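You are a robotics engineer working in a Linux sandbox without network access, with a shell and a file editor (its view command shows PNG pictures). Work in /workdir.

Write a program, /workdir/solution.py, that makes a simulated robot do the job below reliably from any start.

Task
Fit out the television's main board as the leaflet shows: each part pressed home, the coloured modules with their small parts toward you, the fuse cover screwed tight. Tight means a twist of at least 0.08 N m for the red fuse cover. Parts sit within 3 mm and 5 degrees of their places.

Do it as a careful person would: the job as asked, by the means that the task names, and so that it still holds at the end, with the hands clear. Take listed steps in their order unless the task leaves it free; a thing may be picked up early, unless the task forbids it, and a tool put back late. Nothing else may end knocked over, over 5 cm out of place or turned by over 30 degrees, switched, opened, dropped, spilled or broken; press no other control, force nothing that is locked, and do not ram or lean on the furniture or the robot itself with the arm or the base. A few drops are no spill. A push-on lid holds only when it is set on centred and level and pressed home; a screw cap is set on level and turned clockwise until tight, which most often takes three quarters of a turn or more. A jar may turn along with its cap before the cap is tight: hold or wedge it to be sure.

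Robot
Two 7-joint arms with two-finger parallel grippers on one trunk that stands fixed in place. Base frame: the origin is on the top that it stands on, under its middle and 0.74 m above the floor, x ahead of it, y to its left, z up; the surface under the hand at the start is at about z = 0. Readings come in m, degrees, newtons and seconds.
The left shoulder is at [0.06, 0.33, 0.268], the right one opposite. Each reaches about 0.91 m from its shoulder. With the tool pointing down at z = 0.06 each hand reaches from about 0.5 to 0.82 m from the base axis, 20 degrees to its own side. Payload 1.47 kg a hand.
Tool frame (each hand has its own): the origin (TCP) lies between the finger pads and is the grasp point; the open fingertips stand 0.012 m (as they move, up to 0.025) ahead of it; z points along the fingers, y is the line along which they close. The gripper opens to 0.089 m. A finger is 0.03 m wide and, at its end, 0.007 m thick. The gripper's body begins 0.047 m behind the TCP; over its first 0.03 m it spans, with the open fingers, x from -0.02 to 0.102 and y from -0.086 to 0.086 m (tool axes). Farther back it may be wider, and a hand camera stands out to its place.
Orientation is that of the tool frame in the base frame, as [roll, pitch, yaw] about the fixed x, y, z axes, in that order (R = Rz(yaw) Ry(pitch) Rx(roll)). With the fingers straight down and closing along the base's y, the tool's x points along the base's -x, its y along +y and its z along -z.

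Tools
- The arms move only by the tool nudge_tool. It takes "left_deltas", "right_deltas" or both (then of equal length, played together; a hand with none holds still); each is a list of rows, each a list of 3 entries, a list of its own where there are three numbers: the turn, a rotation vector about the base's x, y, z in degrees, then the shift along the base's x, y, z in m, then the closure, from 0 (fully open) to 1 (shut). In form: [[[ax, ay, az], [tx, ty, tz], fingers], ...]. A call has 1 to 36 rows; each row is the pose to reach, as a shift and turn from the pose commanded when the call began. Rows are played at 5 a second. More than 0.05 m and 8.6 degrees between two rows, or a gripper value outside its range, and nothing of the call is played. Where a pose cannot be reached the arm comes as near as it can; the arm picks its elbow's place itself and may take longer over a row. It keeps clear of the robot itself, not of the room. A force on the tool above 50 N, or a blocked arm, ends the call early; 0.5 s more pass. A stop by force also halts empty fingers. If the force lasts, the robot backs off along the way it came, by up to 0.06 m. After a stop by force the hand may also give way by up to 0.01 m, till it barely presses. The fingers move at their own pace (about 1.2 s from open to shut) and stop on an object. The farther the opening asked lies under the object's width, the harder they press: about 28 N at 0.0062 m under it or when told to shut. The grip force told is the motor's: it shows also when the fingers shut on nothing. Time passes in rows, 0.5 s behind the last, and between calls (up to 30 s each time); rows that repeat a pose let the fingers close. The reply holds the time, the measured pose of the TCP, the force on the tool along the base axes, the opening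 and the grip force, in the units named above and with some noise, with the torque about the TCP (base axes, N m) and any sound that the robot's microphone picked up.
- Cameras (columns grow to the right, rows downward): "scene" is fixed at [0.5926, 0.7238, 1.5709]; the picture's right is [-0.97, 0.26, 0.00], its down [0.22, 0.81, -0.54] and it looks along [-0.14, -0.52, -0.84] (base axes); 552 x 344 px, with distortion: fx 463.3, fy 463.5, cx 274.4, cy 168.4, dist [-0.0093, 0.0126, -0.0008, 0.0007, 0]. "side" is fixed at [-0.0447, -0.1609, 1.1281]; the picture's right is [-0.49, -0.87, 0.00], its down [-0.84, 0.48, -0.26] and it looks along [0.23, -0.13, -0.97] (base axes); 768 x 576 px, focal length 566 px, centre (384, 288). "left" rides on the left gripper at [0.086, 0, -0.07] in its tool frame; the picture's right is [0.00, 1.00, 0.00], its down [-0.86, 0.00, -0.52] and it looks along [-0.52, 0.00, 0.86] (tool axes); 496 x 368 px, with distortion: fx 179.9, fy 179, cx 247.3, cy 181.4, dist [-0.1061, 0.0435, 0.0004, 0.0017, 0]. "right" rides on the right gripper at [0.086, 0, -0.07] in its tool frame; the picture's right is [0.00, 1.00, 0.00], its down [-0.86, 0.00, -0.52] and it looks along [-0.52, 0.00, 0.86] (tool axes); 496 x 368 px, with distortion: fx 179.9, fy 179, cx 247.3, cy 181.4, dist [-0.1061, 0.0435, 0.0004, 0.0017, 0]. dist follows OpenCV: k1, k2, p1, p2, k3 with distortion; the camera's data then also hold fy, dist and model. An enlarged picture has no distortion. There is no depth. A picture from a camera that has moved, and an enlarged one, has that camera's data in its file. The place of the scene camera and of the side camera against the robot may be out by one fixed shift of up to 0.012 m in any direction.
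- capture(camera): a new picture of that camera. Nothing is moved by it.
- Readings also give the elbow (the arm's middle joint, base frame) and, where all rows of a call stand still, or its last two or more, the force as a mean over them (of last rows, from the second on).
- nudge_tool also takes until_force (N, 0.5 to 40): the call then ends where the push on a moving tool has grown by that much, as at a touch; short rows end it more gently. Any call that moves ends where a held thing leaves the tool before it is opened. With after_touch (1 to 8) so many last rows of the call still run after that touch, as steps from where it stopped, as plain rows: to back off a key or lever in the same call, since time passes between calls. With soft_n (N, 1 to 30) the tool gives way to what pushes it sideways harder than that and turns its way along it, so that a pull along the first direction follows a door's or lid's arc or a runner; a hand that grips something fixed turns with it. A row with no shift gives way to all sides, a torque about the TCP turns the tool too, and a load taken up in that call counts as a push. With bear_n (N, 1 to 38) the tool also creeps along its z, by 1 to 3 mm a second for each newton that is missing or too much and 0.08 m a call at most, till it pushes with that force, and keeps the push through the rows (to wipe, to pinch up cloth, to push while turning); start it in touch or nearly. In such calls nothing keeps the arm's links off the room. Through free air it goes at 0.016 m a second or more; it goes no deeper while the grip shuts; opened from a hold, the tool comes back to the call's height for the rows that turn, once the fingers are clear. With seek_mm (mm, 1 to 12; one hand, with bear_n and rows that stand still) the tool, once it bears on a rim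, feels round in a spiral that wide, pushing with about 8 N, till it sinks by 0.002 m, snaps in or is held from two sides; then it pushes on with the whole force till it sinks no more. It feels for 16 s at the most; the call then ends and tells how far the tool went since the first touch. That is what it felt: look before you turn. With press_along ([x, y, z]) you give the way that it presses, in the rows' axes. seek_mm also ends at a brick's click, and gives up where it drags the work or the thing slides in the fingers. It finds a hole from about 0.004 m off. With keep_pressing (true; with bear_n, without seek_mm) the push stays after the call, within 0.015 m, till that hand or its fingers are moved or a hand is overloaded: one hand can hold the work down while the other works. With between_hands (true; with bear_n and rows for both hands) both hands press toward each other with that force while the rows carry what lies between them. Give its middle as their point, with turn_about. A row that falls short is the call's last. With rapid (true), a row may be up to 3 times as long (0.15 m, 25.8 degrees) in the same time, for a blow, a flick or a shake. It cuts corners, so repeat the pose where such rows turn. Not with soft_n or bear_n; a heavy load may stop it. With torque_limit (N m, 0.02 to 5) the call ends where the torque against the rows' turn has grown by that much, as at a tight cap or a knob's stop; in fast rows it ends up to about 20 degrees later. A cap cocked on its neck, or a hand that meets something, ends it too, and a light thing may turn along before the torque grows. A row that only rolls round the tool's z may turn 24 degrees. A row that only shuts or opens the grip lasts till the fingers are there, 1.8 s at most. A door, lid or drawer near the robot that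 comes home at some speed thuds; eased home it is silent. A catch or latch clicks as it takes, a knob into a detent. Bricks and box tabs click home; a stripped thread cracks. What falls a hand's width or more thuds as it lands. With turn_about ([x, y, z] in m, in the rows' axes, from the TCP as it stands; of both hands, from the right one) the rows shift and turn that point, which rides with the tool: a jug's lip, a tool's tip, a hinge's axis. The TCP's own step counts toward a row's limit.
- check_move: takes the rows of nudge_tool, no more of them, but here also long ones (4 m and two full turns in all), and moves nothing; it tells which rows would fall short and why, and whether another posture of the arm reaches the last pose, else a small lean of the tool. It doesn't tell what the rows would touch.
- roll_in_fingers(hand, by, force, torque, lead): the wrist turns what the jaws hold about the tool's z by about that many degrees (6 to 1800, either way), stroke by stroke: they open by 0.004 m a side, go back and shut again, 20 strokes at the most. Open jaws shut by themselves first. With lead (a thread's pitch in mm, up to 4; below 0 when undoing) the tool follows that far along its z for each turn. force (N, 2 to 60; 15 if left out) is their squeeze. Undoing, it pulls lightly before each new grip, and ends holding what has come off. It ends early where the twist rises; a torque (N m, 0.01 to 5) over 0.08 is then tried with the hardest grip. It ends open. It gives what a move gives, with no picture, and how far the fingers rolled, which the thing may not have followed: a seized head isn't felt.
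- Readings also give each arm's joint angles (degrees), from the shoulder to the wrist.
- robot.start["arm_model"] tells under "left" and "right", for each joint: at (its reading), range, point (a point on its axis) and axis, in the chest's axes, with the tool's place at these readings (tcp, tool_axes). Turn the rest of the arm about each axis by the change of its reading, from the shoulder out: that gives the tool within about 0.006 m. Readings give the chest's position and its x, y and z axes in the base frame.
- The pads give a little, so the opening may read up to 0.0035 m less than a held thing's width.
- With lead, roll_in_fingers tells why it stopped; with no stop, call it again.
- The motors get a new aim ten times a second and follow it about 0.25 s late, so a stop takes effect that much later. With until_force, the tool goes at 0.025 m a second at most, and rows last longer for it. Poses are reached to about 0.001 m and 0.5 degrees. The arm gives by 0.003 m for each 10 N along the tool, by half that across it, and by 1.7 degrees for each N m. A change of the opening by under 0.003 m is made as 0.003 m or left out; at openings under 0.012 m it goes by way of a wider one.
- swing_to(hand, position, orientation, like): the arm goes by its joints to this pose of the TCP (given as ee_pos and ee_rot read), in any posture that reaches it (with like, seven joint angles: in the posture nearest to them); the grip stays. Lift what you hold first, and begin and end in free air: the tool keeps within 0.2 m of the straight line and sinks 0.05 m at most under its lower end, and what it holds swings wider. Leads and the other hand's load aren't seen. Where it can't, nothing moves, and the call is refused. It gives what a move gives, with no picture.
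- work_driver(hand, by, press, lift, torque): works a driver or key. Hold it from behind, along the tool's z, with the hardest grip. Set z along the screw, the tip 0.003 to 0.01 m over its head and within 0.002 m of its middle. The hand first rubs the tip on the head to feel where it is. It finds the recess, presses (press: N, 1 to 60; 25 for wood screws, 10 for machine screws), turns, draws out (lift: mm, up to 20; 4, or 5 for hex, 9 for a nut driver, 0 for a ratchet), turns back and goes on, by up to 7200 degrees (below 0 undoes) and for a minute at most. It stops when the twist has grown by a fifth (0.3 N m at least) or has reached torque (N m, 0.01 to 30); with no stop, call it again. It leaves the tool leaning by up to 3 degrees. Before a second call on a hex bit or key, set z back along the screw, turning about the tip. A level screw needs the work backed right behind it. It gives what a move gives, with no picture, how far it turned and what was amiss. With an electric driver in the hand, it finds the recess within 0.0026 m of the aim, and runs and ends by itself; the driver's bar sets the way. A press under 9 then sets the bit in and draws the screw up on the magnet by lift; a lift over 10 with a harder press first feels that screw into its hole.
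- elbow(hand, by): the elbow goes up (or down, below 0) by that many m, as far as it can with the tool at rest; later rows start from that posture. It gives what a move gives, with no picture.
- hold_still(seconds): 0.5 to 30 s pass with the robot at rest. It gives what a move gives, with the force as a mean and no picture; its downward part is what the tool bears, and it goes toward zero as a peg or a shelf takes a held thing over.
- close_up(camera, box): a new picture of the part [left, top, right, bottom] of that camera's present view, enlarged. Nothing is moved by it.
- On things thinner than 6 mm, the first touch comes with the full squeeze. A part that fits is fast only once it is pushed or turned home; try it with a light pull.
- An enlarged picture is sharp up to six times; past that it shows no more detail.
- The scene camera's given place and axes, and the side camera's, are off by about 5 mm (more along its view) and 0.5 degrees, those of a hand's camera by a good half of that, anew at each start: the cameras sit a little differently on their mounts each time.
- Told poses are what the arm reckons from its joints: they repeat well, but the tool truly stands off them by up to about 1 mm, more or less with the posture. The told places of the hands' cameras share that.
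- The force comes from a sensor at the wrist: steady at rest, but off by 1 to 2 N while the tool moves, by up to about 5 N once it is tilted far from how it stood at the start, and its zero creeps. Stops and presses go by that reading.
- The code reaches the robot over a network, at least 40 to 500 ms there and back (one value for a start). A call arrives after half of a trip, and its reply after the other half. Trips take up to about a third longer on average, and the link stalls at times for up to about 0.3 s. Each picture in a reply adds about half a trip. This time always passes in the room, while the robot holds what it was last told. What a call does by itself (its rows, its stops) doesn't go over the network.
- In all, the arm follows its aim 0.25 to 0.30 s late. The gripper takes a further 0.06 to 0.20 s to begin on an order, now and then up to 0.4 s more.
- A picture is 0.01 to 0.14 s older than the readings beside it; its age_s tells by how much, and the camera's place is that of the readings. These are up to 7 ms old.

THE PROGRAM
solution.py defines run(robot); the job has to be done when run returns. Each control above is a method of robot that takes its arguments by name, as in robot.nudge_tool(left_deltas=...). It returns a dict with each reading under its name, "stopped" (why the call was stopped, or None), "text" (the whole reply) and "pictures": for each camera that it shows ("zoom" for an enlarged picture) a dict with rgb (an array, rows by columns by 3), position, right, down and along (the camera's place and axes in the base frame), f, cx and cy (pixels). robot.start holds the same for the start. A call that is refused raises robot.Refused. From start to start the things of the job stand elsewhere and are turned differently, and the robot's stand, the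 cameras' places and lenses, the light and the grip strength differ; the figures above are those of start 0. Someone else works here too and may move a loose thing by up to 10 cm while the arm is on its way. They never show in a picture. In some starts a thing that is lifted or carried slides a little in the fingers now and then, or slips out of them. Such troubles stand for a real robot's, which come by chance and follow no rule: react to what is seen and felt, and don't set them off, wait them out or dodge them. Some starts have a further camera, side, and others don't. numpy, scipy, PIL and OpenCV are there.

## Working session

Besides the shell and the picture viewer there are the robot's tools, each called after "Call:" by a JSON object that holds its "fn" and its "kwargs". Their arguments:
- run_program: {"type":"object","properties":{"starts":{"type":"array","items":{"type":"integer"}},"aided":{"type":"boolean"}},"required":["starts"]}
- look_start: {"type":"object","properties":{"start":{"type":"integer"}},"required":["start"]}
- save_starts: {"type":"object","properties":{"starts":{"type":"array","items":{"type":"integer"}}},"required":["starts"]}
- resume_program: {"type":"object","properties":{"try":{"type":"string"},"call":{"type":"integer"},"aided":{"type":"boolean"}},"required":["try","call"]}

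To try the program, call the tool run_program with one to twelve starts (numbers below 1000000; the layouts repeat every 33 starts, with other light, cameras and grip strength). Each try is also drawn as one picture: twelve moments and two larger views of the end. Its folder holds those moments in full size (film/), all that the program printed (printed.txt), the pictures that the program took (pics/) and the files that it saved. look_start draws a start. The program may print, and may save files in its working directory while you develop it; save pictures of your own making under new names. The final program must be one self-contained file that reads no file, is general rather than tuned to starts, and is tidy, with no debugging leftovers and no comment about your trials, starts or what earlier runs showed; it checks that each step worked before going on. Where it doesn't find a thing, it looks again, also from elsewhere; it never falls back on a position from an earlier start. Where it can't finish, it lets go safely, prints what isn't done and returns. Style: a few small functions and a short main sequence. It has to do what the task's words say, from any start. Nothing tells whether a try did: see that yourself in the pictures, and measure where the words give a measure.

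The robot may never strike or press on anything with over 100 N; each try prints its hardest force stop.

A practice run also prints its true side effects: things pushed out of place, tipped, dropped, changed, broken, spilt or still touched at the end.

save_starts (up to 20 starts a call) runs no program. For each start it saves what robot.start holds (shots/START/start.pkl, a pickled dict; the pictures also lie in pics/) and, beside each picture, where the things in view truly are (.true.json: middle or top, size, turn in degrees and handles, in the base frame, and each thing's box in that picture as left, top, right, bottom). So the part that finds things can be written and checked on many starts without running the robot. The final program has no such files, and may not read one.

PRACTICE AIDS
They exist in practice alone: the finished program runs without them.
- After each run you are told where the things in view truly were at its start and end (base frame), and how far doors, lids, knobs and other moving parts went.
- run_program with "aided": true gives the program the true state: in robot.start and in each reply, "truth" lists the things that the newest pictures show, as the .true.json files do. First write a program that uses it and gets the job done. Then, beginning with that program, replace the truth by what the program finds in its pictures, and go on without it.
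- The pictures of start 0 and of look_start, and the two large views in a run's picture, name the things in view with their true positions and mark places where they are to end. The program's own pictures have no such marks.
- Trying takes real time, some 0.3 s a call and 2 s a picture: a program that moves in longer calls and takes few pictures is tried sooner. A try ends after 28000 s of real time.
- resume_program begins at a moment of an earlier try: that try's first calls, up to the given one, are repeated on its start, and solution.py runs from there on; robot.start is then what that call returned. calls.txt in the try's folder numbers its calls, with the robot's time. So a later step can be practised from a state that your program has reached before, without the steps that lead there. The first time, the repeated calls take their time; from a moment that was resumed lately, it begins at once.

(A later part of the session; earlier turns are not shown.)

```bash
cd /workdir && cat src/30_vision.py src/35_search.py
```

```text
# ---------------------------------------------------------------- pictures

def sample(image, pixels):
    return cv2.remap(image, pixels.astype(np.float32), None, cv2.INTER_LINEAR, borderMode=cv2.BORDER_REPLICATE)


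class View:
    """An enlarged (so undistorted) picture, the pose of its camera and the robot's limbs that may be in it."""

    def __init__(self, picture, mount, wood, limbs):
        axes = Rotation.from_matrix(np.column_stack([picture[k] for k in ("right", "down", "along")]))
        self.told = pose(picture["position"], axes.as_matrix())
        self.pose, self.wood, self.limbs = self.told @ mount, wood, limbs
        self.f, self.centre = picture["f"], np.array([picture["cx"], picture["cy"]])
        self.rgb = picture["rgb"].astype(np.float32)
        self.size = np.array(self.rgb.shape[1::-1])
        self.columns, self.rows = self.size // 2        # of the grid on which colours are judged
        self.grid = np.stack(np.meshgrid(np.arange(self.columns), np.arange(self.rows)), -1) * 2 + 0.5

    @property
    def eye(self):
        return self.pose[:3, 3]

    @cached_property
    def slopes(self):
        level = cv2.GaussianBlur(np.log(self.rgb + 25), (0, 0), 0.8)
        return [cv2.Scharr(level, -1, *order, scale=1 / 32) for order in ((1, 0), (0, 1))]

    @cached_property
    def tones(self):
        """Brightness, red against green and green against blue on the grid, as logarithms."""
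        return np.log(sample(self.rgb, self.grid).reshape(-1, 3) + 10) @ [[1 / 3, 1, 0], [1 / 3, -1, 1], [1 / 3, 0, -1]]

    @cached_property
    def likeness(self):
        """How well each colour suits each point of the grid: 0 for the best one, down to -4."""
        tones = (self.tones - self.wood).T.astype(np.float32, order="C")

        def chance(shade):
            off = sum(((tone - mean) / width) ** 2 for tone, mean, width in zip(tones, shade, shade[3:]))
            return (1 + off / 7) ** -5 / math.prod(shade[3:])

        chances = np.array([sum(map(chance, shades)) / len(shades) for shades in PALETTE.values()])
        return np.vstack([np.log(chances / chances.max(0) + 0.02), np.full_like(tones[0], -0.7)])

    def project(self, points):
        local = apply(inverse(self.pose), points)
        return local[..., :2] / np.maximum(local[..., 2:], 1e-6) * self.f + self.centre

    def rays(self):
        flat = (self.grid.reshape(-1, 2) - self.centre) / self.f
        return np.c_[flat, np.ones(len(flat))] @ self.pose[:3, :3].T

    def shows(self, points, border):
        pixels = self.project(points)
        return ((pixels > border) & (pixels < self.size - 1 - border)).all(-1)


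class Sight:
    """A view, the depth that the known bodies have in it and how well they explain its colours."""

    def __init__(self, view, bodies):
        self.view, self.rays = view, view.rays()
        self.depth, self.colour = np.full(len(self.rays), 10.0), np.full(len(self.rays), UNKNOWN)
        self.add(view.limbs + bodies)

    def add(self, bodies):
        depth, colour = cast(bodies, self.view.eye, self.rays)
        self.colour, self.depth = np.where(depth < self.depth, colour, self.colour), np.minimum(depth, self.depth)
        self.__dict__.pop("explained", None)

    @cached_property
    def explained(self):
        colours = self.colour.astype(np.uint8).reshape(self.view.rows, -1)
        borders = cv2.morphologyEx(colours, cv2.MORPH_GRADIENT, np.ones((3, 3), np.uint8)).ravel() > 0
        like = np.take_along_axis(self.view.likeness, self.colour[None], 0)[0]
        return np.where(borders | (self.colour == PAPER), np.maximum(like, -0.7), like)

    def spots(self, points):
        """The grid's index for points in the camera's axes (x, y, z first), and whether they are in plain view."""
        view, depth = self.view, np.maximum(points[2], 1e-3)
        column, row = (((points[k] / depth * view.f + view.centre[k] + 0.5) / 2).astype(np.int32) for k in (0, 1))
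        inside = (column > 1) & (column < view.columns - 2) & (row > 1) & (row < view.rows - 2)
        index = (row * view.columns + column) * inside
        return index, inside & (depth < self.depth[index] + 3 * MM)

    def sees(self, points):
        return self.spots(apply(inverse(self.view.pose), points).T)[1]

    def judge(self, skin, poses):
        """For each pose: how much better than the known bodies the skin explains the view, and its area in view."""
        local = (inverse(self.view.pose) @ poses)[:, :3].astype(np.float32)
        points = np.c_[skin.points, np.ones(len(skin.points))].T.astype(np.float32)
        index, seen = self.spots(local.transpose(1, 0, 2) @ points)
        to_eye = -unit(np.einsum("nij,ni->nj", local[:, :, :3], local[:, :, 3]))
        mirrors = (skin.colours == METAL) & (poses[:, 2, :3] @ skin.normals.T < 0.5)
        area = np.maximum(to_eye @ skin.normals.T, 0) * (seen & ~mirrors) * skin.area / MM ** 2
        return np.array([(area * (self.view.likeness[skin.colours, index] - self.explained[index])).sum(1), area.sum(1)])


class Edges:
    """A model's edge points that a sight shows, and the steps in the picture within so many mm across them."""

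    def __init__(self, sight, solids, T, reach, body=()):
        view = self.view = sight.view
        eye = apply(inverse(T), view.eye)
        point, inset, along, contour = (np.concatenate(a) for a in zip(*(solid.outline(eye) for solid in solids)))
        keep = np.flatnonzero(sight.sees(apply(T, point)))
        depth, _ = cast([([*solids, *body], np.eye(4))], eye, point[keep] - eye)
        keep = keep[(1 - depth) * np.linalg.norm(point[keep] - eye, axis=1) < 0.3 * MM]
        self.points, self.weight = (point + inset)[keep], np.where(contour[keep], 1.0, 0.5)
        if len(keep):
            self.width = max(2, round(reach * MM * view.f / np.linalg.norm(self.points - eye, axis=1).mean()))
            self.search(apply(T, self.points), along[keep] @ T[:3, :3].T)

    def search(self, points, along):
        self.pixels = self.view.project(points)
        tangent = unit(self.view.project(points + along * 0.1 * MM) - self.pixels)
        self.normal = tangent[:, ::-1] * [1, -1]
        offsets = np.arange(-self.width - 1, self.width + 2)
        lines = self.pixels[:, None] + offsets[:, None] * self.normal[:, None]
        du, dv = (sum(sample(image, lines + k * tangent[:, None]) for k in (-2, 0, 2)) / 3 for image in self.view.slopes)
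        across, lengthwise = (((du * way[:, :1, None] + dv * way[:, 1:, None]) ** 2).sum(2)
                              for way in (self.normal, tangent))
        step = np.sqrt(np.maximum(across - 3 * lengthwise, 0))
        before, here, after = step[:, :-2], step[:, 1:-1], step[:, 2:]
        peak = (here > before) & (here >= after)
        self.where = offsets[1:-1] + peak * 0.5 * (before - after) / np.minimum(before - 2 * here + after, -1e-9)
        self.strength = peak * here ** 2 / (here ** 2 + 0.03 ** 2)

    def pull(self, T, narrow):
        """The normal equations that draw the pose to the nearest steps, and how much of the edges has one."""
        view, world, sigma = self.view, apply(T, self.points), max(0.7, narrow * self.width)
        now = view.project(world)
        miss = self.where - ((now - self.pixels) * self.normal).sum(1, keepdims=True)
        share = self.strength * np.exp(-0.5 * (miss / sigma) ** 2)
        support = share.sum(1)
        miss = (share * miss).sum(1) / (support + 1e-9)
        trust = self.weight * support / (support + 0.15) / (2 * sigma) ** 2
        gradient = np.c_[self.normal * view.f, -(self.normal * (now - view.centre)).sum(1)] @ view.pose[:3, :3].T
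        gradient /= (world - view.eye) @ view.pose[:3, 2:3]
        jacobian = np.c_[gradient, np.cross(world - T[:3, 3], gradient)]
        return jacobian.T @ (jacobian * trust[:, None]), jacobian.T @ (miss * trust), self.weight @ share.max(1)


def edges_in(sights, *model):
    return [edges for sight in sights if len((edges := Edges(sight, *model)).points)]


def align(solids, T, sights, leeway, reaches=(3, 1.5, 0.8)):
    """Move a model onto the edges in the sights; returns its pose and the share of its edges that was found."""
    prior, stiffness = T, np.linalg.inv(leeway @ leeway.T)
    for reach in reaches:
        groups = edges_in(sights, solids, T, reach)
        if not groups:
            return T, 0.0
        for narrow in (0.6, 0.45, 0.35, 0.3, 0.3):
            matrix, pull, found = map(sum, zip(*(edges.pull(T, narrow) for edges in groups)))
            T = displaced(T, np.linalg.solve(matrix + stiffness, pull + stiffness @ step_between(T, prior)))
    return T, found / (sum(edges.weight.sum() for edges in groups) + 3)


def solve_mount(views, seen, board):
    """The camera's mount and the board's pose that best explain where each view has seen the board."""
    marks = lattice((-0.09, 0, 0.09), (-0.16, -0.05, 0.05, 0.16), (0.034,))
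    leeway = np.r_[spread(3, 0.3).diagonal(), spread([50, 50, 0.5], [0.05, 0.05, 5]).diagonal()]

    def bearings(camera, T):
        return unit(apply(inverse(camera) @ T, marks))

    def misses(x):
        mount, T = displaced(np.eye(4), x[:6]), displaced(board, x[6:])
        errors = [bearings(view.told @ mount, T) - bearings(view.pose, where) for view, where in zip(views, seen)]
        return np.r_[np.ravel(errors) / 0.003, x / leeway]

    x = least_squares(misses, np.zeros(12), x_scale=leeway).x
    return displaced(np.eye(4), x[:6]), displaced(board, x[6:])
# ---------------------------------------------------------------- finding things

RNG = np.random.default_rng(0)
UPRIGHT, LYING, UPSIDE_DOWN = [np.eye(4)], [turn(Y, 90), turn(Y, -90), turn(X, 90)], [turn(X, 180)]
ANY_REST = UPRIGHT + LYING + UPSIDE_DOWN
QUARTER_TURNS = [pose(axes=axes) for axes in Rotation.create_group("O").as_matrix().round()]
BENCH_SKIN, BOARD_SKIN, LEAFLET_SKIN = Skin(FRAME + TRAYS, 1500), Skin(BOARD, 9000), Skin(LEAFLET, 600)


def judge(skin, poses, sights):
    return sum(sight.judge(skin, poses) for sight in sights)


def climb(skin, poses, sights, leeway, keeps=(32, 20, 14, 10, 8, 8, 6, 6)):
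    """Shake the best of the poses, ever more gently, toward the colours in the sights; the best come first."""
    gains = np.concatenate([judge(skin, poses[k:k + 400], sights)[0] for k in range(0, len(poses), 400)])
    for stage, keep in enumerate(keeps):
        trials = np.repeat(poses[np.argsort(-gains)[:keep]], 14, axis=0)
        steps = RNG.normal(size=(len(trials), 6)) @ leeway.T * 0.78 ** stage
        steps[::14] = 0
        turns = Rotation.from_rotvec(steps[:, 3:]).as_matrix()
        arms = trials[:, :3, :3] @ skin.points.mean(0)
        trials[:, :3, 3] += steps[:, :3] + arms - np.einsum("nij,nj->ni", turns, arms)
        trials[:, :3, :3] = turns @ trials[:, :3, :3]
        gains = judge(skin, trials, sights)[0].reshape(-1, 14)
        poses, gains = trials[gains.argmax(1) + np.arange(0, len(trials), 14)], gains.max(1)
    return poses[np.argsort(-gains)]


def resting(kind, feet, rests, step=15):
    """The poses in which a part rests over points of the floor, at every so many degrees of heading."""
    ways = [pose(((kind.middle - kind.corners) @ rest[2, :3]).max() * Z) @ turn(Z, yaw) @ rest @ pose(-kind.middle)
            for rest in rests for yaw in range(0, 360, step)]
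    return np.concatenate([pose(foot) @ np.array(ways) for foot in feet])


def floor_under(bodies, points):
    """The points dropped onto the bodies, and the colour that each lands on."""
    eye = np.array([0.3, -0.1, 100.0])
    rays = points * [1, 1, 0] - eye
    depth, colour = cast(bodies, eye, rays)
    return eye + rays * np.minimum(depth, 2)[:, None], colour


def hot_spots(kind, floor, sights, count):
    """The points of the floor over which the sights show most of the part's colours."""
    size, heights = 2 * np.prod(kind.half) ** (1 / 3), np.array([kind.half[0], *kind.half[2] * np.array([1, 1.8])])
    heat, probes = np.zeros(3 * len(floor)), (floor + heights[:, None, None] * Z).reshape(-1, 3)
    colours = [colour for colour in PALETTE if np.mean(kind.skin.colours == colour) > 0.2]
    for sight in sights:
        view = sight.view
        width = max(2, round(0.35 * size * view.f / np.median(sight.depth)))
        gain = cv2.blur((view.likeness[colours].max(0) - sight.explained).reshape(view.rows, -1), (width, width))
        index, seen = sight.spots(apply(inverse(view.pose), probes).T)
        heat += seen * np.maximum(gain.ravel()[index], -0.3)
    found, heat = [], heat.reshape(3, -1).max(0)
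    while len(found) < count and heat.max() > 0.3:
        found.append(floor[heat.argmax()])
        heat[np.linalg.norm(floor - found[-1], axis=1) < 30 * MM] = 0
    return found


def pick_out(wanted, floor, sights, rests, mistakes):
    """Find the wanted kinds (a list with repeats) over the floor's points, the plainest first: (kind, pose) pairs."""
    candidates, found = [], []
    for kind in dict.fromkeys(wanted):
        for foot in hot_spots(kind, floor, sights, wanted.count(kind) + 1 + len(mistakes)):
            near = [sight for sight in sights if sight.view.shows(foot, -40)]
            poses = climb(kind.skin, resting(kind, [foot], rests), near, spread([6, 6, 1], [0, 0, 12]))[:1]
            middle = apply(poses[0], kind.middle)
            if not any(part.kind is kind and np.linalg.norm(part.middle - middle) < 20 * MM for part in mistakes):
                candidates.append((kind, poses, near))
    while candidates:
        verdicts = [judge(kind.skin, poses, near)[:, 0] for kind, poses, near in candidates]
        best = int(np.argmax([gain - 0.5 * area for gain, area in verdicts]))
        (kind, poses, near), (gain, area) = candidates.pop(best), verdicts[best]
        if gain > 0.7 * area + 40 and wanted.count(kind) > [each for each, _ in found].count(kind):
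            T, support = align(kind.solids, poses[0], near, spread([3, 3, 1], [3, 3, 6]), (4, 2))
            if support > 0.25:
                found.append((kind, T))
                for sight in near:
                    sight.add([(kind.solids, T)])
    return found


def twins(kind, T):
    """The distinct poses in which the part would fill about the same space."""
    found = []
    for twist in sorted(QUARTER_TURNS, key=lambda twist: -twist.trace()):
        same = any(np.allclose(other[:3, 2], twist[:3, 2]) if kind.round else
                   np.isclose(other @ kind.spins, twist).all((1, 2)).any() for other in found)
        if not same and np.abs(np.abs(twist[:3, :3]) @ kind.half - kind.half).max() < 2.5 * MM:
            found.append(twist)
    return [T @ pose(kind.middle) @ twist @ pose(-kind.middle) for twist in found]


def merit(kind, T, support, sights):
    """How well a pose fits: by the share of its edges that was found, by its colours and by its marks."""
    gain, area = judge(kind.skin, T[None], sights)[:, 0]
    marks = edges_in(sights, kind.marks, T, 1.0, kind.solids) if kind.marks else []
    shown = sum(edges.pull(T, 0.6)[2] - 0.3 * edges.weight.sum() for edges in marks)
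    return (4 * support + gain / (0.5 * area + len(sights) * 2 * np.prod(kind.half / MM) ** (2 / 3))
            + 2 * shown / (sum(edges.weight.sum() for edges in marks) + 8))


def colours_agree(kind, T, sights):
    gain, area = judge(kind.skin, T[None], sights)[:, 0]
    return gain >= 0.3 * area - 100


def unspun(kind, T, like):
    """The pose, with a round part turned about its axis so that its y lies as in the other pose."""
    x = unit(np.cross(like[:3, 1], T[:3, 2]))
    return pose(T[:3, 3], np.column_stack([x, np.cross(T[:3, 2], x), T[:3, 2]])) if kind.round else T


def pinpoint(kind, guesses, sights, tumbled=False):
    """The pose of a part in close sights, from guesses at it, and the share of its edges that was found."""
    if tumbled:
        middle = apply(guesses[0], kind.middle)
        guesses = np.array([pose(middle, axes) @ pose(-kind.middle) for axes in Rotation.random(600, RNG).as_matrix()])
    leeway = spread(6, 15) if tumbled else spread([6, 6, 3], [4, 4, 12])
    poses = climb(kind.skin, guesses, sights, leeway, keeps=(60, 40, 24, 16, 12, 10, 8, 8, 6))

    def best_of(starts):
        fits = [align(kind.solids, T, sights, spread(4, 8)) for T in starts]
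        return max(fits, key=lambda fit: merit(kind, *fit, sights))

    T, support = best_of(twins(kind, best_of([*poses[:4], guesses[0]])[0]))
    if kind is FUSE and T[2, 2] < 0:
        T = T @ pose(2 * kind.middle) @ turn(X, 180)
    level = np.cross(T[:3, 2], Z if abs(T[2, 2]) < 0.95 else X)
    return unspun(kind, T, pose(axes=np.column_stack([X, level, Z]))), support


def find_board(sights):
    """The board with its trays, anywhere before the robot."""
    headings = np.array([turn(Z, yaw) for yaw in range(-24, 25, 8)])
    poses = np.concatenate([pose(at) @ headings for at in lattice(np.arange(0.15, 0.6, 0.025), np.arange(-0.6, 0.5, 0.025))])
    T = climb(BENCH_SKIN, poses, sights, spread([10, 10, 0], [0, 0, 3]), keeps=(8, 6, 4, 3, 2, 2, 2, 2, 1))[0]
    return align(BOARD + TRAYS, T, sights, spread([8, 8, 0], [0, 0, 2]), (8, 4))


def find_leaflet(board, sights):
    """The leaflet behind the board, in its own leaning frame."""
    places = lattice(np.arange(0.1, 0.35, 0.03), np.arange(-0.3, 0.31, 0.03))
    T = climb(LEAFLET_SKIN, np.array([board @ pose(at) @ LEAFLET_LEAN for at in places]), sights,
              spread([10, 10, 0], [0, 0, 3]), keeps=(8, 6, 4, 3, 2, 2))[0]
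    return max((align(LEAFLET, pose(back * board[:3, 0]) @ T, sights, spread([20, 20, 0], [0, 0, 5]), (20, 10, 5, 3))
                for back in np.arange(-0.12, 0.121, 0.02)), key=lambda fit: fit[1])
```

```bash
cd /workdir && cat src/50_cell.py src/55_survey.py
```

```text
# ---------------------------------------------------------------- the work cell

CRUISE = 95 * MM        # between jobs the hands and their loads keep above this
OPEN_HAND = hand_balls(WIDEST)
ATTITUDES = np.array([turn(Z, yaw) @ DOWN @ turn(Y, lean) for lean in (0, 18, -18, 36, -36) for yaw in range(0, 360, 30)])
VIEW_CHANGES = sorted(itertools.product((0, 25, -25, 50, -50, 90, -90, 180), (1, 0.6, 0.2), (0, 0.06, 0.14)),
                      key=lambda change: abs(change[0]) / 60 + 2 * (1 - change[1]) + 6 * change[2])


@dataclass(eq=False)
class Part:
    kind: Kind
    pose: np.ndarray
    home: bool = False

    @property
    def middle(self):
        return apply(self.pose, self.kind.middle)

    def overlaps(self, other):
        return (np.abs(apply(inverse(other.pose), self.middle) - other.kind.middle) < other.kind.half + 2 * MM).all()


def backed_off(T, height):
    """The tool raised by that much on the line along which its open fingers pass a part."""
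    way, raised = Z - T[..., 2:3, 1] * T[..., :3, 1], T.copy()
    raised[..., :3, 3] += way * height / way[..., 2:]
    return raised


def aloft(T, hand):
    """The tool raised until all of the hand is at cruising height."""
    return backed_off(T, max(0, CRUISE + SAFE + 3 * MM - (apply(T, hand[:, :3])[:, 2] - hand[:, 3]).min()))


class Cell:
    """The two arms and what is known of the things round them."""

    def __init__(self, robot):
        self.arms = [Arm(robot, side) for side in SHOULDER]
        self.board = self.leaflet = None
        self.parts, self.mistakes = [], []
        self.busy = self.arms[0]        # the arm that was last at work

    def other(self, arm):
        return self.arms[arm is self.arms[0]]

    def fixtures(self):
        if self.leaflet is None:
            return [(STAND, np.eye(4)), ([block(WOOD, 4000, 4000, (-40, 0))], np.eye(4))]
        return [(STAND, np.eye(4)), (TABLE + SURROUNDS + TRAYS + NESTS + BOARD, self.board), (LEAFLET, self.leaflet)]

    def bodies(self, but=None):
        return self.fixtures() + [(part.kind.solids, part.pose) for part in self.parts if part is not but]

    def hulls(self, but=None):
        return [([part.kind.hull], part.pose) for part in self.parts if part is not but]

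    def obstacles(self, arm, bodies, other_at=PARKED):
        hand = OPEN_HAND[OPEN_HAND[:, 3] > 0]
        radii = np.r_[LINK_BALLS[:, 3], hand[:, 3]] + ARMS_APART
        balls = np.c_[arm_balls(self.other(arm).side, other_at[None], hand)[0], radii]
        return Obstacles(self.fixtures() + bodies, np.vstack([MAST, balls]))

    def airspace(self, arm, other_at=PARKED):
        return self.obstacles(arm, [([block(UNKNOWN, 4000, 4000, (0, CRUISE / MM))], np.eye(4))], other_at)

    def rise(self, arm):
        goal = aloft(arm.tcp, arm.hand())
        if goal[2, 3] > arm.tcp[2, 3] + 6 * MM:
            arm.slide(goal)

    def park(self, arm):
        if stride(arm.joints, PARKED) > 0.03:
            self.travel(arm, PARKED)

    def travel(self, arm, goal):
        """Swing the arm to the goal posture along a clear way, with the other arm out of it."""
        self.rise(arm)
        if goal is not PARKED:
            self.park(self.other(arm))
            self.busy = arm
        airspace, trouble = self.airspace(arm, self.other(arm).joints), "no clear way"
        for attempt in range(6):
            way, held = find_way(arm.side, arm.joints, goal, arm.hand(), airspace, RNG, attempt > 1), arm.part
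            try:
                for corner in way or []:
                    for hop in arm.hops(corner, least=1 + attempt % 3):
                        arm.swing(hop)
                if way:
                    return
            except Setback as setback:
                if arm.stopped or arm.part is not held:
                    raise
                trouble = setback
        raise NoWay(f"the {arm.side} arm can't get there: {trouble}")

    def view(self, arm, points=None):
        robot = [body for each in self.arms for body in limbs(each.side, each.joints, each.tcp, each.opening)]
        return View(arm.picture(points), arm.mount, arm.wood, robot)

    def viewpoints(self, arm, target, eye):
        """The (cost, posture) options from which the arm's camera, at eye, has the target in clear view."""
        airspace = self.airspace(arm)
        poses = ATTITUDES[angle((ATTITUDES @ CAMERA)[:, :3, :3] @ unit(Z - 0.3 * Y), unit(target - eye)) < 17]
        poses[:, :3, 3] = eye - poses[:, :3, :3] @ CAMERA[:3, 3]
        for T in poses[airspace.hand_gaps(poses, OPEN_HAND) > SAFE]:
            option = reachable(arm.side, [T], OPEN_HAND, airspace, arm.joints)
            if option and option[0] - 0.5 * stride(arm.joints, option[1]) < 0.7:
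                yield option[0] + angle(T[:3, 2], -Z) / 200, option[1]

    def face(self, target, heading, slant, distance, arms=None, but=None):
        """Bring a camera to look down at the target from about that compass heading and slant; returns its arm."""
        arms = arms or sorted(self.arms, key=lambda arm: np.linalg.norm(SHOULDER[arm.side] - target)
                              - min(0.15, stride(arm.joints, PARKED)))
        bodies = self.bodies(but)
        for swerve, share, farther in VIEW_CHANGES:
            eye = target + (distance + farther) * (turn(Z, heading + swerve) @ turn(Y, slant * share))[:3, 2]
            if eye[0] > -0.02 and cast(bodies, eye, (target - eye)[None])[0][0] > 0.97:
                for arm in arms:
                    if options := list(itertools.islice(self.viewpoints(arm, target, eye), 5)):
                        with suppress(NoWay):
                            self.travel(arm, min(options, key=lambda option: option[0])[1])
                            arm.set_opening(WIDEST)
                            return arm
        return None
# ---------------------------------------------------------------- looking round

WELL_SEEN, FAIRLY_SEEN, BARELY_SEEN = 0.5, 0.38, 0.28       # shares of a model's edges that are found in pictures


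def locate_bench(cell):
    """Find the board and the leaflet from high above."""
    sights = []
    for arm in cell.arms:
        cell.park(arm)
    for arm in cell.arms:
        view = cell.view(arm)
        rays = view.rays()
        x, y, _ = (view.eye - rays * view.eye[2] / np.minimum(rays[:, 2:], -1e-6)).T
        view.wood = arm.wood = np.median(view.tones[(x > 0.1) & (x < 0.55) & (np.abs(y) < 0.55)], axis=0)
        sights.append(Sight(view, cell.fixtures()))
    board, support = find_board(sights)
    if support < 0.25:
        raise Setback("the board isn't to be seen")
    for sight in sights:
        sight.add([(SURROUNDS + TRAYS + BOARD, board)])
    cell.board, cell.leaflet = board, find_leaflet(board, sights)[0]


def calibrate(cell, arm):
    """Look at the board from four sides to learn how the arm's camera sits, and just where the board is."""
    corners = apply(cell.board, lattice((-0.115, 0, 0.115), (-0.185, 0, 0.185), (0.03,)))
    views = [cell.view(arm, corners) for heading in range(0, 360, 90) if cell.face(corners[4], heading, 18, 0.25, [arm])]
    if len(views) < 3:
        raise Setback(f"the {arm.side} camera can't get round the board")
    for shift, reaches in ((4, (3, 1.5, 0.8)), (1.5, (1.5, 0.8)), (1, (1, 0.8))):
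        seen = []
        for view in views:
            view.pose = view.told @ arm.mount
            sights, T = [Sight(view, [(TABLE, cell.board)])], cell.board
            if shift > 2:
                T = climb(BOARD_SKIN, T[None], sights, spread([3, 3, 2], 0.3), keeps=(1, 2, 2, 2, 2, 1))[0]
            seen.append(align(BOARD, T, sights, spread(shift, 0.5), reaches)[0])
        arm.mount, cell.board = solve_mount(views, seen, cell.board)


def floor_points(cell, colours):
    """Points all over the bench where its bare surface has one of the colours."""
    bodies = [(STAND, np.eye(4)), (TABLE + SURROUNDS + TRAYS + FRAME, cell.board), (LEAFLET, cell.leaflet)]
    points, colour = floor_under(bodies, apply(cell.board, lattice(np.arange(-410, 430, 6), np.arange(-570, 620, 6)) * MM))
    return points[np.isin(colour, colours)]


def missing(cell):
    kinds = [kind for kind, _ in STEPS]
    for part in cell.parts:
        kinds.remove(part.kind)
    return kinds


def collect(cell, kinds, floor, sights, rests=ANY_REST):
    """Note the missing parts of these kinds that the sights show over the floor's points."""
    while found := pick_out([kind for kind in missing(cell) if kind in kinds], floor, sights, rests, cell.mistakes):
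        cell.parts += [Part(kind, T) for kind, T in found]


def look_closer(cell, target, heading, slant, radius):
    arm = cell.face(target + 25 * MM * Z, heading, slant, 0.26)
    return [Sight(cell.view(arm, around(target, radius)), cell.bodies())] if arm else []


def survey(cell, needed, hint):
    """Find the loose parts afresh; while the needed kind is missing, search on, at first near the hint."""
    cell.parts = [part for part in cell.parts if part.home]
    for kinds, nests in RACKS:
        feet = apply(cell.board, np.array(nests) * MM)
        if set(kinds) & set(missing(cell)):
            sights = look_closer(cell, feet.mean(0), 160, 25, np.ptp(feet, axis=0).max() / 2 + 50 * MM)
            collect(cell, kinds, feet, sights, UPRIGHT)
    for arm in cell.arms:
        cell.park(arm)
    tiles = [(arm, apply(cell.board, lattice((-0.2, 0, 0.2), (-0.22, 0, 0.22)) + (x, y, 0)))
             for arm, ys in zip(cell.arms, ((0.33, 0), (0, -0.37))) for y in ys for x in (-0.16, 0.19)]
    sights = [Sight(cell.view(arm, tile), cell.bodies()) for arm, tile in tiles]
    floor = floor_points(cell, [WOOD, SLATE])
    collect(cell, missing(cell), floor, sights)
    floor = floor_points(cell, [WOOD, SLATE, CIRCUIT, BLUE])
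    doubt = 1.0 - 0.8 * np.any([sight.sees(floor + 12 * MM * Z) for sight in sights], axis=0)
    doubt *= 1 + 12 * np.exp(-(np.linalg.norm((floor - hint)[:, :2], axis=1) / 0.15) ** 2)
    for looks in range(30):
        if not missing(cell) or (looks >= 4 and needed not in missing(cell)):
            break
        offsets = np.linalg.norm(floor[::37, None, :2] - floor[:, :2], axis=2)
        best = ((offsets < 70 * MM) @ doubt).argmax()
        sights = look_closer(cell, floor[::37][best], RNG.uniform(0, 360), 15, 0.13)
        doubt[offsets[best] < 80 * MM] *= 0.3
        for sight in sights:
            doubt[sight.sees(floor + 12 * MM * Z) & (offsets[best] < 0.13)] *= 0.2
        collect(cell, missing(cell), floor[(offsets[best] < 0.15) & ((floor[:, 2] < 0.01) | (needed in missing(cell)))], sights)


def telling_headings(part):
    """The two sides from which a part shows which way round it is."""
    axis = part.pose[:3, 0 if abs(part.pose[2, 2]) > 0.7 else 2]
    heading = np.degrees(np.arctan2(axis[1], axis[0]))
    return heading + 12, heading + 168


def inspect(cell, part):
    """Look at a part closely from two sides, and settle its pose."""
    kind, first, sights, headings = part.kind, part.pose, [], []
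    for _ in range(2):
        fresh = [heading for heading in telling_headings(part)
                 if all(abs((heading - used + 180) % 360 - 180) > 50 for used in headings)]
        for heading in fresh:
            if arm := cell.face(part.middle, heading, 34, 0.21, but=part):
                sights.append(Sight(cell.view(arm, around(part.middle, kind.radius + 22 * MM)), cell.bodies(but=part)))
        if fresh and sights:
            headings += fresh
            feet = floor_under([(TABLE + TRAYS + FRAME, cell.board)], part.middle[None])[0]
            guesses = np.concatenate([part.pose[None], resting(kind, feet, ANY_REST)])
            part.pose, support = pinpoint(kind, guesses, sights)
            if support < WELL_SEEN:
                part.pose, support = max((part.pose, support), pinpoint(kind, guesses, sights, tumbled=True),
                                         key=lambda fit: merit(kind, *fit, sights))
            sunk = apply(part.pose, kind.corners)[:, 2].min() < -4 * MM
            if support < FAIRLY_SEEN or sunk or not colours_agree(kind, part.pose, sights):
                break
    else:
        if sights:
            cell.parts = [other for other in cell.parts if other is part or other.home or not other.overlaps(part)]
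            return
    cell.mistakes.append(Part(kind, first))
    raise Setback(f"there is no {kind.name} where one seemed to be")
```

```bash
cd /workdir && cat src/60_plan.py src/70_handle.py src/80_job.py
```

```text
# ---------------------------------------------------------------- planning how to move a part

PAD = 30 * MM
STEEPEST = 76           # degrees that the tool may lean as it takes or leaves a part on the bench
ASIDE = 3               # in place of a number of stopovers: the part is only to be got out into the open
STOPOVER_RESTS = UPRIGHT + LYING[:2]
COLUMN = np.array([0, 6, 12, 20, 30, 42, 56, 75]) * MM
BARE_BENCH = Obstacles([([block(WOOD, 4000, 4000, (-40, 0))], np.eye(4))], [])


def lean_of(T):
    return angle(T[..., :3, 2], -Z)


def contact_patch(corners):
    """A part's width along y, and a grid over what flat fingers touch on both of those sides."""
    sides = [corners[sign * corners[:, 1] > (sign * corners[:, 1]).max() - 0.6 * MM] for sign in (1, -1)]
    low, high = np.max([side.min(0) for side in sides], 0), np.min([side.max(0) for side in sides], 0)
    xs, zs = (np.linspace(low[k], high[k], 2 + int((high[k] - low[k]) / (2 * MM))) for k in (0, 2))
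    return round(np.ptp(corners[:, 1]), 4), lattice(xs, [(low[1] + high[1]) / 2], zs)


def grips(kind):
    """Firm ways to take a part: the tool's pose in its frame, the width held, a cost and a number for the direction."""
    frames = [*(kind.spins[:6] if kind.round else (np.eye(4), turn(Z, 90))), turn(X, 90)]
    for direction, (frame, lean, flip) in enumerate(itertools.product(frames, range(0, 360, 15), (0, 180))):
        width, patch = contact_patch(kind.corners @ frame[:3, :3])
        axes = (frame @ turn(Y, lean) @ turn(Z, flip))[:3, :3]
        points = apply(frame, patch) @ axes
        for aside, depth, _ in lattice((0, 6, -6), (9, 12, 15, 19, 24)) * MM:
            x, tip = points[:, 0].mean() + aside, points[:, 2].min() + depth
            held = points[(np.abs(points[:, 0] - x) < PAD / 2) & (points[:, 2] < tip)]
            firm = np.sqrt(held.var(0).sum()) if len(held) else 0
            if firm > 2 * MM and depth < np.ptp(points[:, 2]) + 9 * MM:
                cost = 3 * MM / firm + 12 * np.linalg.norm(held.mean(0) - kind.middle @ axes) + 20 * abs(aside)
                yield pose(axes @ [x, points[0, 1], tip - tip_ahead(width)], axes), width, cost, direction


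def pinches(kind, T):
    """Makeshift ways to take a part where it lies, from any heading, given as for grips."""
    for direction, (yaw, lean, _) in enumerate(lattice(range(0, 360, 10), range(-60, 61, 15))):
        axes = T[:3, :3].T @ (turn(Z, yaw) @ DOWN @ turn(Y, lean))[:3, :3]
        width, middle = np.ceil(np.ptp(kind.corners @ axes[:, 1]) / (2 * MM)) * 2 * MM, kind.middle @ axes
        for aside, beyond, _ in lattice((0, 6, -6, 12, -12), (8, 3, -2)) * MM:
            cost = 10 * (width - 2 * kind.half.min()) + 30 * abs(aside) + 40 * (8 * MM - beyond)
            if width < WIDEST - 14 * MM:
                yield pose(axes @ (middle + [aside, 0, beyond - tip_ahead(width)]), axes), width, cost, direction


def squeeze(obstacles, poses, widths, least=2 * MM):
    """How tight it is to come down to each tool pose and shut there (inf if too tight), and the opening to come with."""
    costs, openings = np.full(len(poses), np.inf), np.zeros(len(poses))
    for width in np.unique(widths):
        some = np.flatnonzero((widths == width) & (lean_of(poses) < STEEPEST) & (np.abs(poses[:, 2, 1]) < 0.6))
        gaps = obstacles.hand_gaps(poses[some], hand_balls(width))
        for play, extra in ((1.5 * MM + least, 0.4), (7 * MM, 0)):
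            for height in COLUMN:
                some, gaps = some[gaps > least], gaps[gaps > least]
                gaps = np.minimum(gaps, obstacles.hand_gaps(backed_off(poses[some], height), hand_balls(width + 2 * play)))
            cost = np.where(gaps > least, extra + 80 * np.maximum(0, 5 * MM - gaps), np.inf)
            better = cost < costs[some]
            costs[some[better]], openings[some[better]] = cost[better], width + 2 * play
    return costs, openings


@dataclass
class Grasp:
    tool: np.ndarray    # the tool's pose in the part's frame
    width: float


@dataclass
class Stance:
    cost: float
    joints: np.ndarray  # the posture at cruising height
    opening: float
    pose: np.ndarray    # of the part


@dataclass
class Move:
    arm: Arm
    grasp: Grasp
    take: Stance
    put: Stance
    stopovers: int      # how often the part has still to be taken anew


@cache
def grip_table(kind):
    """The grips' columns, and how tight each is with the part in each of the rests on a bare bench."""
    tools, widths, costs, directions = map(np.array, zip(*grips(kind)))
    rests = [T @ tools for T in resting(kind, [0 * Z], STOPOVER_RESTS, 360)]
    tight = [np.where(np.abs(T[:, 2, 1]) < 0.3, squeeze(BARE_BENCH, T, widths)[0] + (lean_of(T) / 110) ** 2, np.inf)
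             for T in rests]
    return tools, widths, costs, directions, np.array(tight)


def open_spots(cell, part, seat, whim):
    """A few places on the bench with room all round, near the part's way to its seat."""
    places = apply(cell.board, lattice(np.arange(-330, 380, 20), np.arange(-520, 480, 20)) * MM) * [1, 1, 0]
    things = Obstacles([(STAND, np.eye(4)), (SURROUNDS + TRAYS + FRAME, cell.board), (LEAFLET, cell.leaflet),
                        *cell.hulls(but=part)], MAST)
    room = things.gaps(places[:, None] + 5 * MM * Z, np.array([part.kind.radius + 15 * MM]))
    costs = (12 * (FAR - room) + 10 * (room < 0) + 2 * np.maximum(0, 0.15 - places[:, 0]) + 0.3 * whim * RNG.random(len(room))
             + 0.6 * sum(np.linalg.norm(places - end, axis=1) for end in (part.middle, seat[:3, 3])))
    for _ in range(14):
        spot = places[costs.argmin()]
        costs[np.linalg.norm(places - spot, axis=1) < 70 * MM] = np.inf
        yield spot


class Planner:
    """Finds how to bring a part to its seat, by way of other rests on the bench where one grasp won't do.

    With some whim it strays from the best choices, so that a second attempt differs from the first.
    """

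    def __init__(self, cell, part, seat, whim):
        kind = self.kind = part.kind
        self.arms, self.start, self.whim, self.seats = cell.arms, part.pose, whim, seat @ kind.spins
        self.obstacles = {arm: cell.obstacles(arm, cell.hulls(but=part)) for arm in cell.arms}
        self.things = Obstacles(cell.fixtures() + cell.hulls(but=part), MAST)
        tools, widths, costs, directions, tight = grip_table(kind)
        upright, seated = lean_of(tools) < kind.lean, costs + np.inf
        seated[upright] = (lean_of(tools[upright]) / 22) ** 2 + np.min(
            [squeeze(self.things, seat @ tools[upright], widths[upright])[0] for seat in self.seats[:2]], 0)
        costs = costs + whim * RNG.random(len(costs))
        self.grips = [(tools, widths, costs + extra, directions) for extra in (seated, tight[0], tight.min(0))]
        spots = list(open_spots(cell, part, seat, whim))
        self.stops = resting(kind, spots, STOPOVER_RESTS, 30)
        self.asides = resting(kind, spots, [pose(axes=part.pose[:3, :3])], 30)
        self.onward = cache(lambda stop, stopovers: self.move(self.stops[stop], stopovers, enough=1))

    def stance(self, arm, T, grasp, tight, opening, near):
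        """How the arm comes down to the part's pose T from the posture near; None if it can't."""
        hand = hand_balls(opening, apply(inverse(grasp.tool), self.kind.corners[::3]))
        top = aloft(T @ grasp.tool, hand)
        gap = self.obstacles[arm].hand_gaps([top], hand)[0]
        if gap > 4 * MM:
            reach = reachable(arm.side, [top, T @ grasp.tool], hand_balls(opening), self.obstacles[arm], near)
            return reach and Stance(tight + reach[0] + 150 * max(0, SAFE - gap), reach[1], opening, T)

    def delivery(self, arm, grasp, near, stopovers):
        """The best stance to end a carry with, or None."""
        goals = (self.seats, self.stops, self.stops, self.asides)[stopovers]
        tools = goals @ grasp.tool
        fit = np.flatnonzero((np.abs(tools[:, 2, 1]) < 0.3) & ((goals[:, 2, 2] > 0.9) | (stopovers > 1)))
        tight, openings = squeeze(self.things, tools[fit], np.full(len(fit), grasp.width), leeway_for(stopovers))
        tight += 0.6 * fit / len(goals) * (stopovers > 0)
        stances = []
        for k in np.argsort(tight)[:min(60, np.isfinite(tight).sum())]:
            stance = self.stance(arm, goals[fit[k]], grasp, tight[k], openings[k], near)
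            if stance and (stopovers != 2 or self.onward(fit[k], 1)):
                stances.append((stance, fit[k]))
            if len(stances) >= (12, 10, 2, 6)[stopovers]:
                break
        stances.sort(key=lambda option: option[0].cost)
        return next((stance for stance, stop in stances if stopovers != 1 or self.onward(stop, 0)), None)

    def move(self, start, stopovers, enough):
        """The best move from the pose start after which the part has to be taken anew so many times, or None."""
        table = self.grips[stopovers] if stopovers < ASIDE else [np.array(c) for c in zip(*pinches(self.kind, start))]
        tools, widths, costs, directions = (column[np.isfinite(table[2])] for column in table)
        poses = start @ tools
        tight, openings = squeeze(self.things, poses, widths, leeway_for(stopovers))
        costs = costs + tight + (lean_of(poses) / 70) ** 2 + 2 * poses[:, 2, 1] ** 2
        order = np.argsort(costs + self.whim * RNG.random(len(costs)))[:np.isfinite(tight).sum()]
        order = order[np.sort(np.unique(directions[order], return_index=True)[1])]
        takes = []
        for k, arm in itertools.product(order, self.arms):
            grasp = Grasp(tools[k], widths[k])
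            if len(takes) < 8 and (take := self.stance(arm, start, grasp, costs[k], openings[k], arm.joints)):
                takes.append((take, arm, grasp))
        moves = (Move(arm, grasp, take, put, stopovers) for take, arm, grasp in sorted(takes, key=lambda take: take[0].cost)
                 if (put := self.delivery(arm, grasp, take.joints, stopovers)))
        return min(itertools.islice(moves, enough), key=lambda move: move.take.cost + move.put.cost, default=None)

    def first_move(self, options=(0, 1, 2, ASIDE)):
        return next(filter(None, (self.move(self.start, option, (4, 2, 1, 2)[option]) for option in options)), None)

    def move_on(self, arm, options=(0, 1, 2, ASIDE)):
        """Where the arm should bring the part that it holds already."""
        for stopovers in options:
            if stopovers or lean_of(arm.grasp.tool) < self.kind.lean + 8:
                if put := self.delivery(arm, arm.grasp, arm.joints, stopovers):
                    return Move(arm, arm.grasp, None, put, stopovers)
        return None


def leeway_for(stopovers):
    return (0.7 if stopovers == ASIDE else 2) * MM
# ---------------------------------------------------------------- handling a part

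GIVE = 0.3 * MM         # how far the arm gives for each newton
PRESS = 38.0


def raised(T, height):
    return pose(height * Z) @ T


def sight_of(cell, arm, part, margin=18 * MM):
    return Sight(cell.view(arm, around(part.middle, part.kind.radius + margin)), cell.bodies(but=part))


def take(cell, part, move):
    """Go to the part, make sure that it is still there, grip it and lift it."""
    arm, kind, grasp = move.arm, part.kind, move.grasp
    cell.travel(arm, move.take.joints)
    arm.set_opening(WIDEST)
    sights = [sight_of(cell, arm, part)]
    fingers = apply(part.pose @ grasp.tool, finger_balls(WIDEST)[:, :3])
    height = apply(part.pose, kind.corners)[:, 2].max() - fingers[:, 2].min() + 15 * MM
    arm.set_opening(move.take.opening)
    arm.feel_way(backed_off(part.pose @ grasp.tool, height))
    sights.append(sight_of(cell, arm, part))
    T, support = align(kind.solids, part.pose, sights, spread([2, 2, 1], [1.5, 1.5, 3]), (2.5, 1.2, 0.8))
    if support < BARELY_SEEN or not colours_agree(kind, T, sights[1:]):
        raise Setback(f"the {kind.name} isn't where it was")
    part.pose = unspun(kind, T, part.pose)
    arm.feel_way(part.pose @ grasp.tool)
    arm.grasp = Grasp(inverse(part.pose) @ arm.tcp, grasp.width)
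    arm.set_opening(0)
    if not -4.5 * MM < arm.opening - grasp.width < 1.5 * MM:
        arm.set_opening(move.take.opening)
        raise Setback(f"the fingers didn't close well on the {kind.name}")
    arm.part, arm.grasp = part, Grasp(centred(arm.grasp.tool, grasp.tool), grasp.width)
    arm.feel_way(aloft(arm.tcp, arm.hand()), force=20)


def centred(tool, planned):
    """The grasp once the fingers have squared the part up between them."""
    step = step_between(planned, tool)
    closing = planned[:3, 1]
    return displaced(planned, np.r_[step[:3] - closing * (step[:3] @ closing), closing * (step[3:] @ closing)])


def check_hold(cell, arm):
    """See how the part sits in the fingers, since it may have slid."""
    part, kind, axes = arm.part, arm.part.kind, arm.tcp[:3, :3]
    part.pose = expected = arm.tcp @ inverse(arm.grasp.tool)
    sights, pivot = [sight_of(cell, arm, part)], arm.tcp[:3, 3] + 15 * MM * axes[:, 2] - expected[:3, 3]
    fits = [align(kind.solids, expected, sights, spread([0.6, 0.4, 0.6], [0.4, 1.5, 0.4], axes, pivot), (1.5, 0.8, 0.5))]
    slid = climb(kind.skin, expected[None], sights, spread([4, 0, 4], [0, 8, 0], axes), keeps=(1, 6, 6, 5, 4, 4, 3))
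    fits += [align(kind.solids, T, sights, spread([3, 0.4, 3], [0.4, 6, 0.4], axes, pivot), (3, 1.5, 0.8, 0.5))
             for T in (expected, *slid[:2])]
    part.pose, support = max(fits, key=lambda fit: fit[1] + 0.06 * (fit is fits[0]))
    part.pose = unspun(kind, part.pose, expected)
    arm.grasp = Grasp(inverse(part.pose) @ arm.tcp, arm.grasp.width)
    return support


def lower(arm, depth, force, pace, **options):
    """Go down that far, or until the push has grown by that force."""
    arm.slide(raised(arm.tcp, -depth), pace, until_force=force, **options)


def let_go(cell, arm, opening, rest):
    """Take the push off, open the fingers and lift the hand away."""
    arm.play([np.r_[Z * max(0, arm.force[2] - rest - 1) * GIVE, 0, 0, 0]])
    part, arm.part = arm.part, None
    part.pose = arm.tcp @ inverse(arm.grasp.tool)
    arm.set_opening(opening)
    cell.rise(arm)


def set_down(cell, arm, put):
    """Carry the part to a place on the bench and leave it there."""
    cell.travel(arm, put.joints)
    check_hold(cell, arm)
    tool = put.pose @ arm.grasp.tool
    arm.feel_way(aloft(tool, arm.hand()))
    arm.feel_way(raised(tool, 5 * MM))
    rest = arm.force[2]
    lower(arm, 12 * MM, 2.5, 1 * MM)
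    let_go(cell, arm, put.opening, rest)


def socket_sight(cell, arm, seat):
    sight = Sight(cell.view(arm, around(seat[:3, 3] + 8 * MM * Z, 70 * MM)), cell.bodies(but=arm.part))
    sight.add([(arm.part.kind.solids, arm.tcp @ inverse(arm.grasp.tool))])
    return sight


def line_up(cell, arm, seat, sights):
    """Bring the part just over its socket; returns the tool's pose once the part is home."""
    kind = arm.part.kind
    height = (kind.mouth - kind.seat) * MM
    arm.feel_way(raised(seat @ arm.grasp.tool, height + 14 * MM))
    check_hold(cell, arm)
    leeway = spread(1.2, 0.15, pivot=seat[:3, 3] - cell.board[:3, 3])
    board, support = align(BOARD, cell.board, [*sights, socket_sight(cell, arm, seat)], leeway, (2, 1, 0.6))
    if support < BARELY_SEEN:
        raise Setback(f"the socket for the {kind.name} isn't to be seen")
    home = pose(apply(board @ inverse(cell.board), seat[:3, 3]), seat[:3, :3]) @ arm.grasp.tool
    arm.feel_way(raised(home, height + 4 * MM))
    arm.slide(raised(home, height + 3 * MM))
    return home


def push_home(arm, home):
    """Slide the part into its socket and press; tells whether it snapped in."""
    lower(arm, arm.tcp[2, 3] - home[2, 3] + 16 * MM, PRESS, 3 * MM, soft_n=2)
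    return "snap" in arm.heard


def screw_home(arm, home):
    """Set the cover on its thread and turn it clockwise; tells whether it came tight."""
    lower(arm, arm.tcp[2, 3] - home[2, 3] + 2 * MM, 4, 1 * MM, soft_n=2)
    arm.part = None
    reply = arm.call("roll_in_fingers", hand=arm.side, by=900, force=20, torque=0.14, lead=2)
    return "tight" in reply["text"]


def insert(cell, arm, put):
    """Carry the part to its socket and make it fast there."""
    part = arm.part
    cell.travel(arm, put.joints)
    sights = [socket_sight(cell, arm, put.pose)]
    home = line_up(cell, arm, put.pose, sights)
    rest = arm.force[2]
    fast = (screw_home if part.kind is COVER else push_home)(arm, home)
    arm.part = part
    let_go(cell, arm, put.opening, rest)
    if not fast:
        raise Setback(f"the {part.kind.name} didn't go home")
    part.pose, part.home = put.pose, True
# ---------------------------------------------------------------- the job

def fit(cell, kind, seat):
    """Fetch a part of that kind and put it in its seat."""
    part = min((part for part in cell.parts if part.kind is kind and not part.home),
               key=lambda part: np.linalg.norm(part.middle - seat[:3, 3]), default=None)
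    if part is None:
        raise Setback(f"no {kind.name} was found")
    for _ in range(6):
        inspect(cell, part)
        move = Planner(cell, part, seat).first_move(part.pose)
        take(cell, part, move)
        if not move.stopovers:
            return insert(cell, move.arm, move.put)
        set_down(cell, move.arm, move.put)
    raise Setback(f"the {kind.name} won't stand")
```

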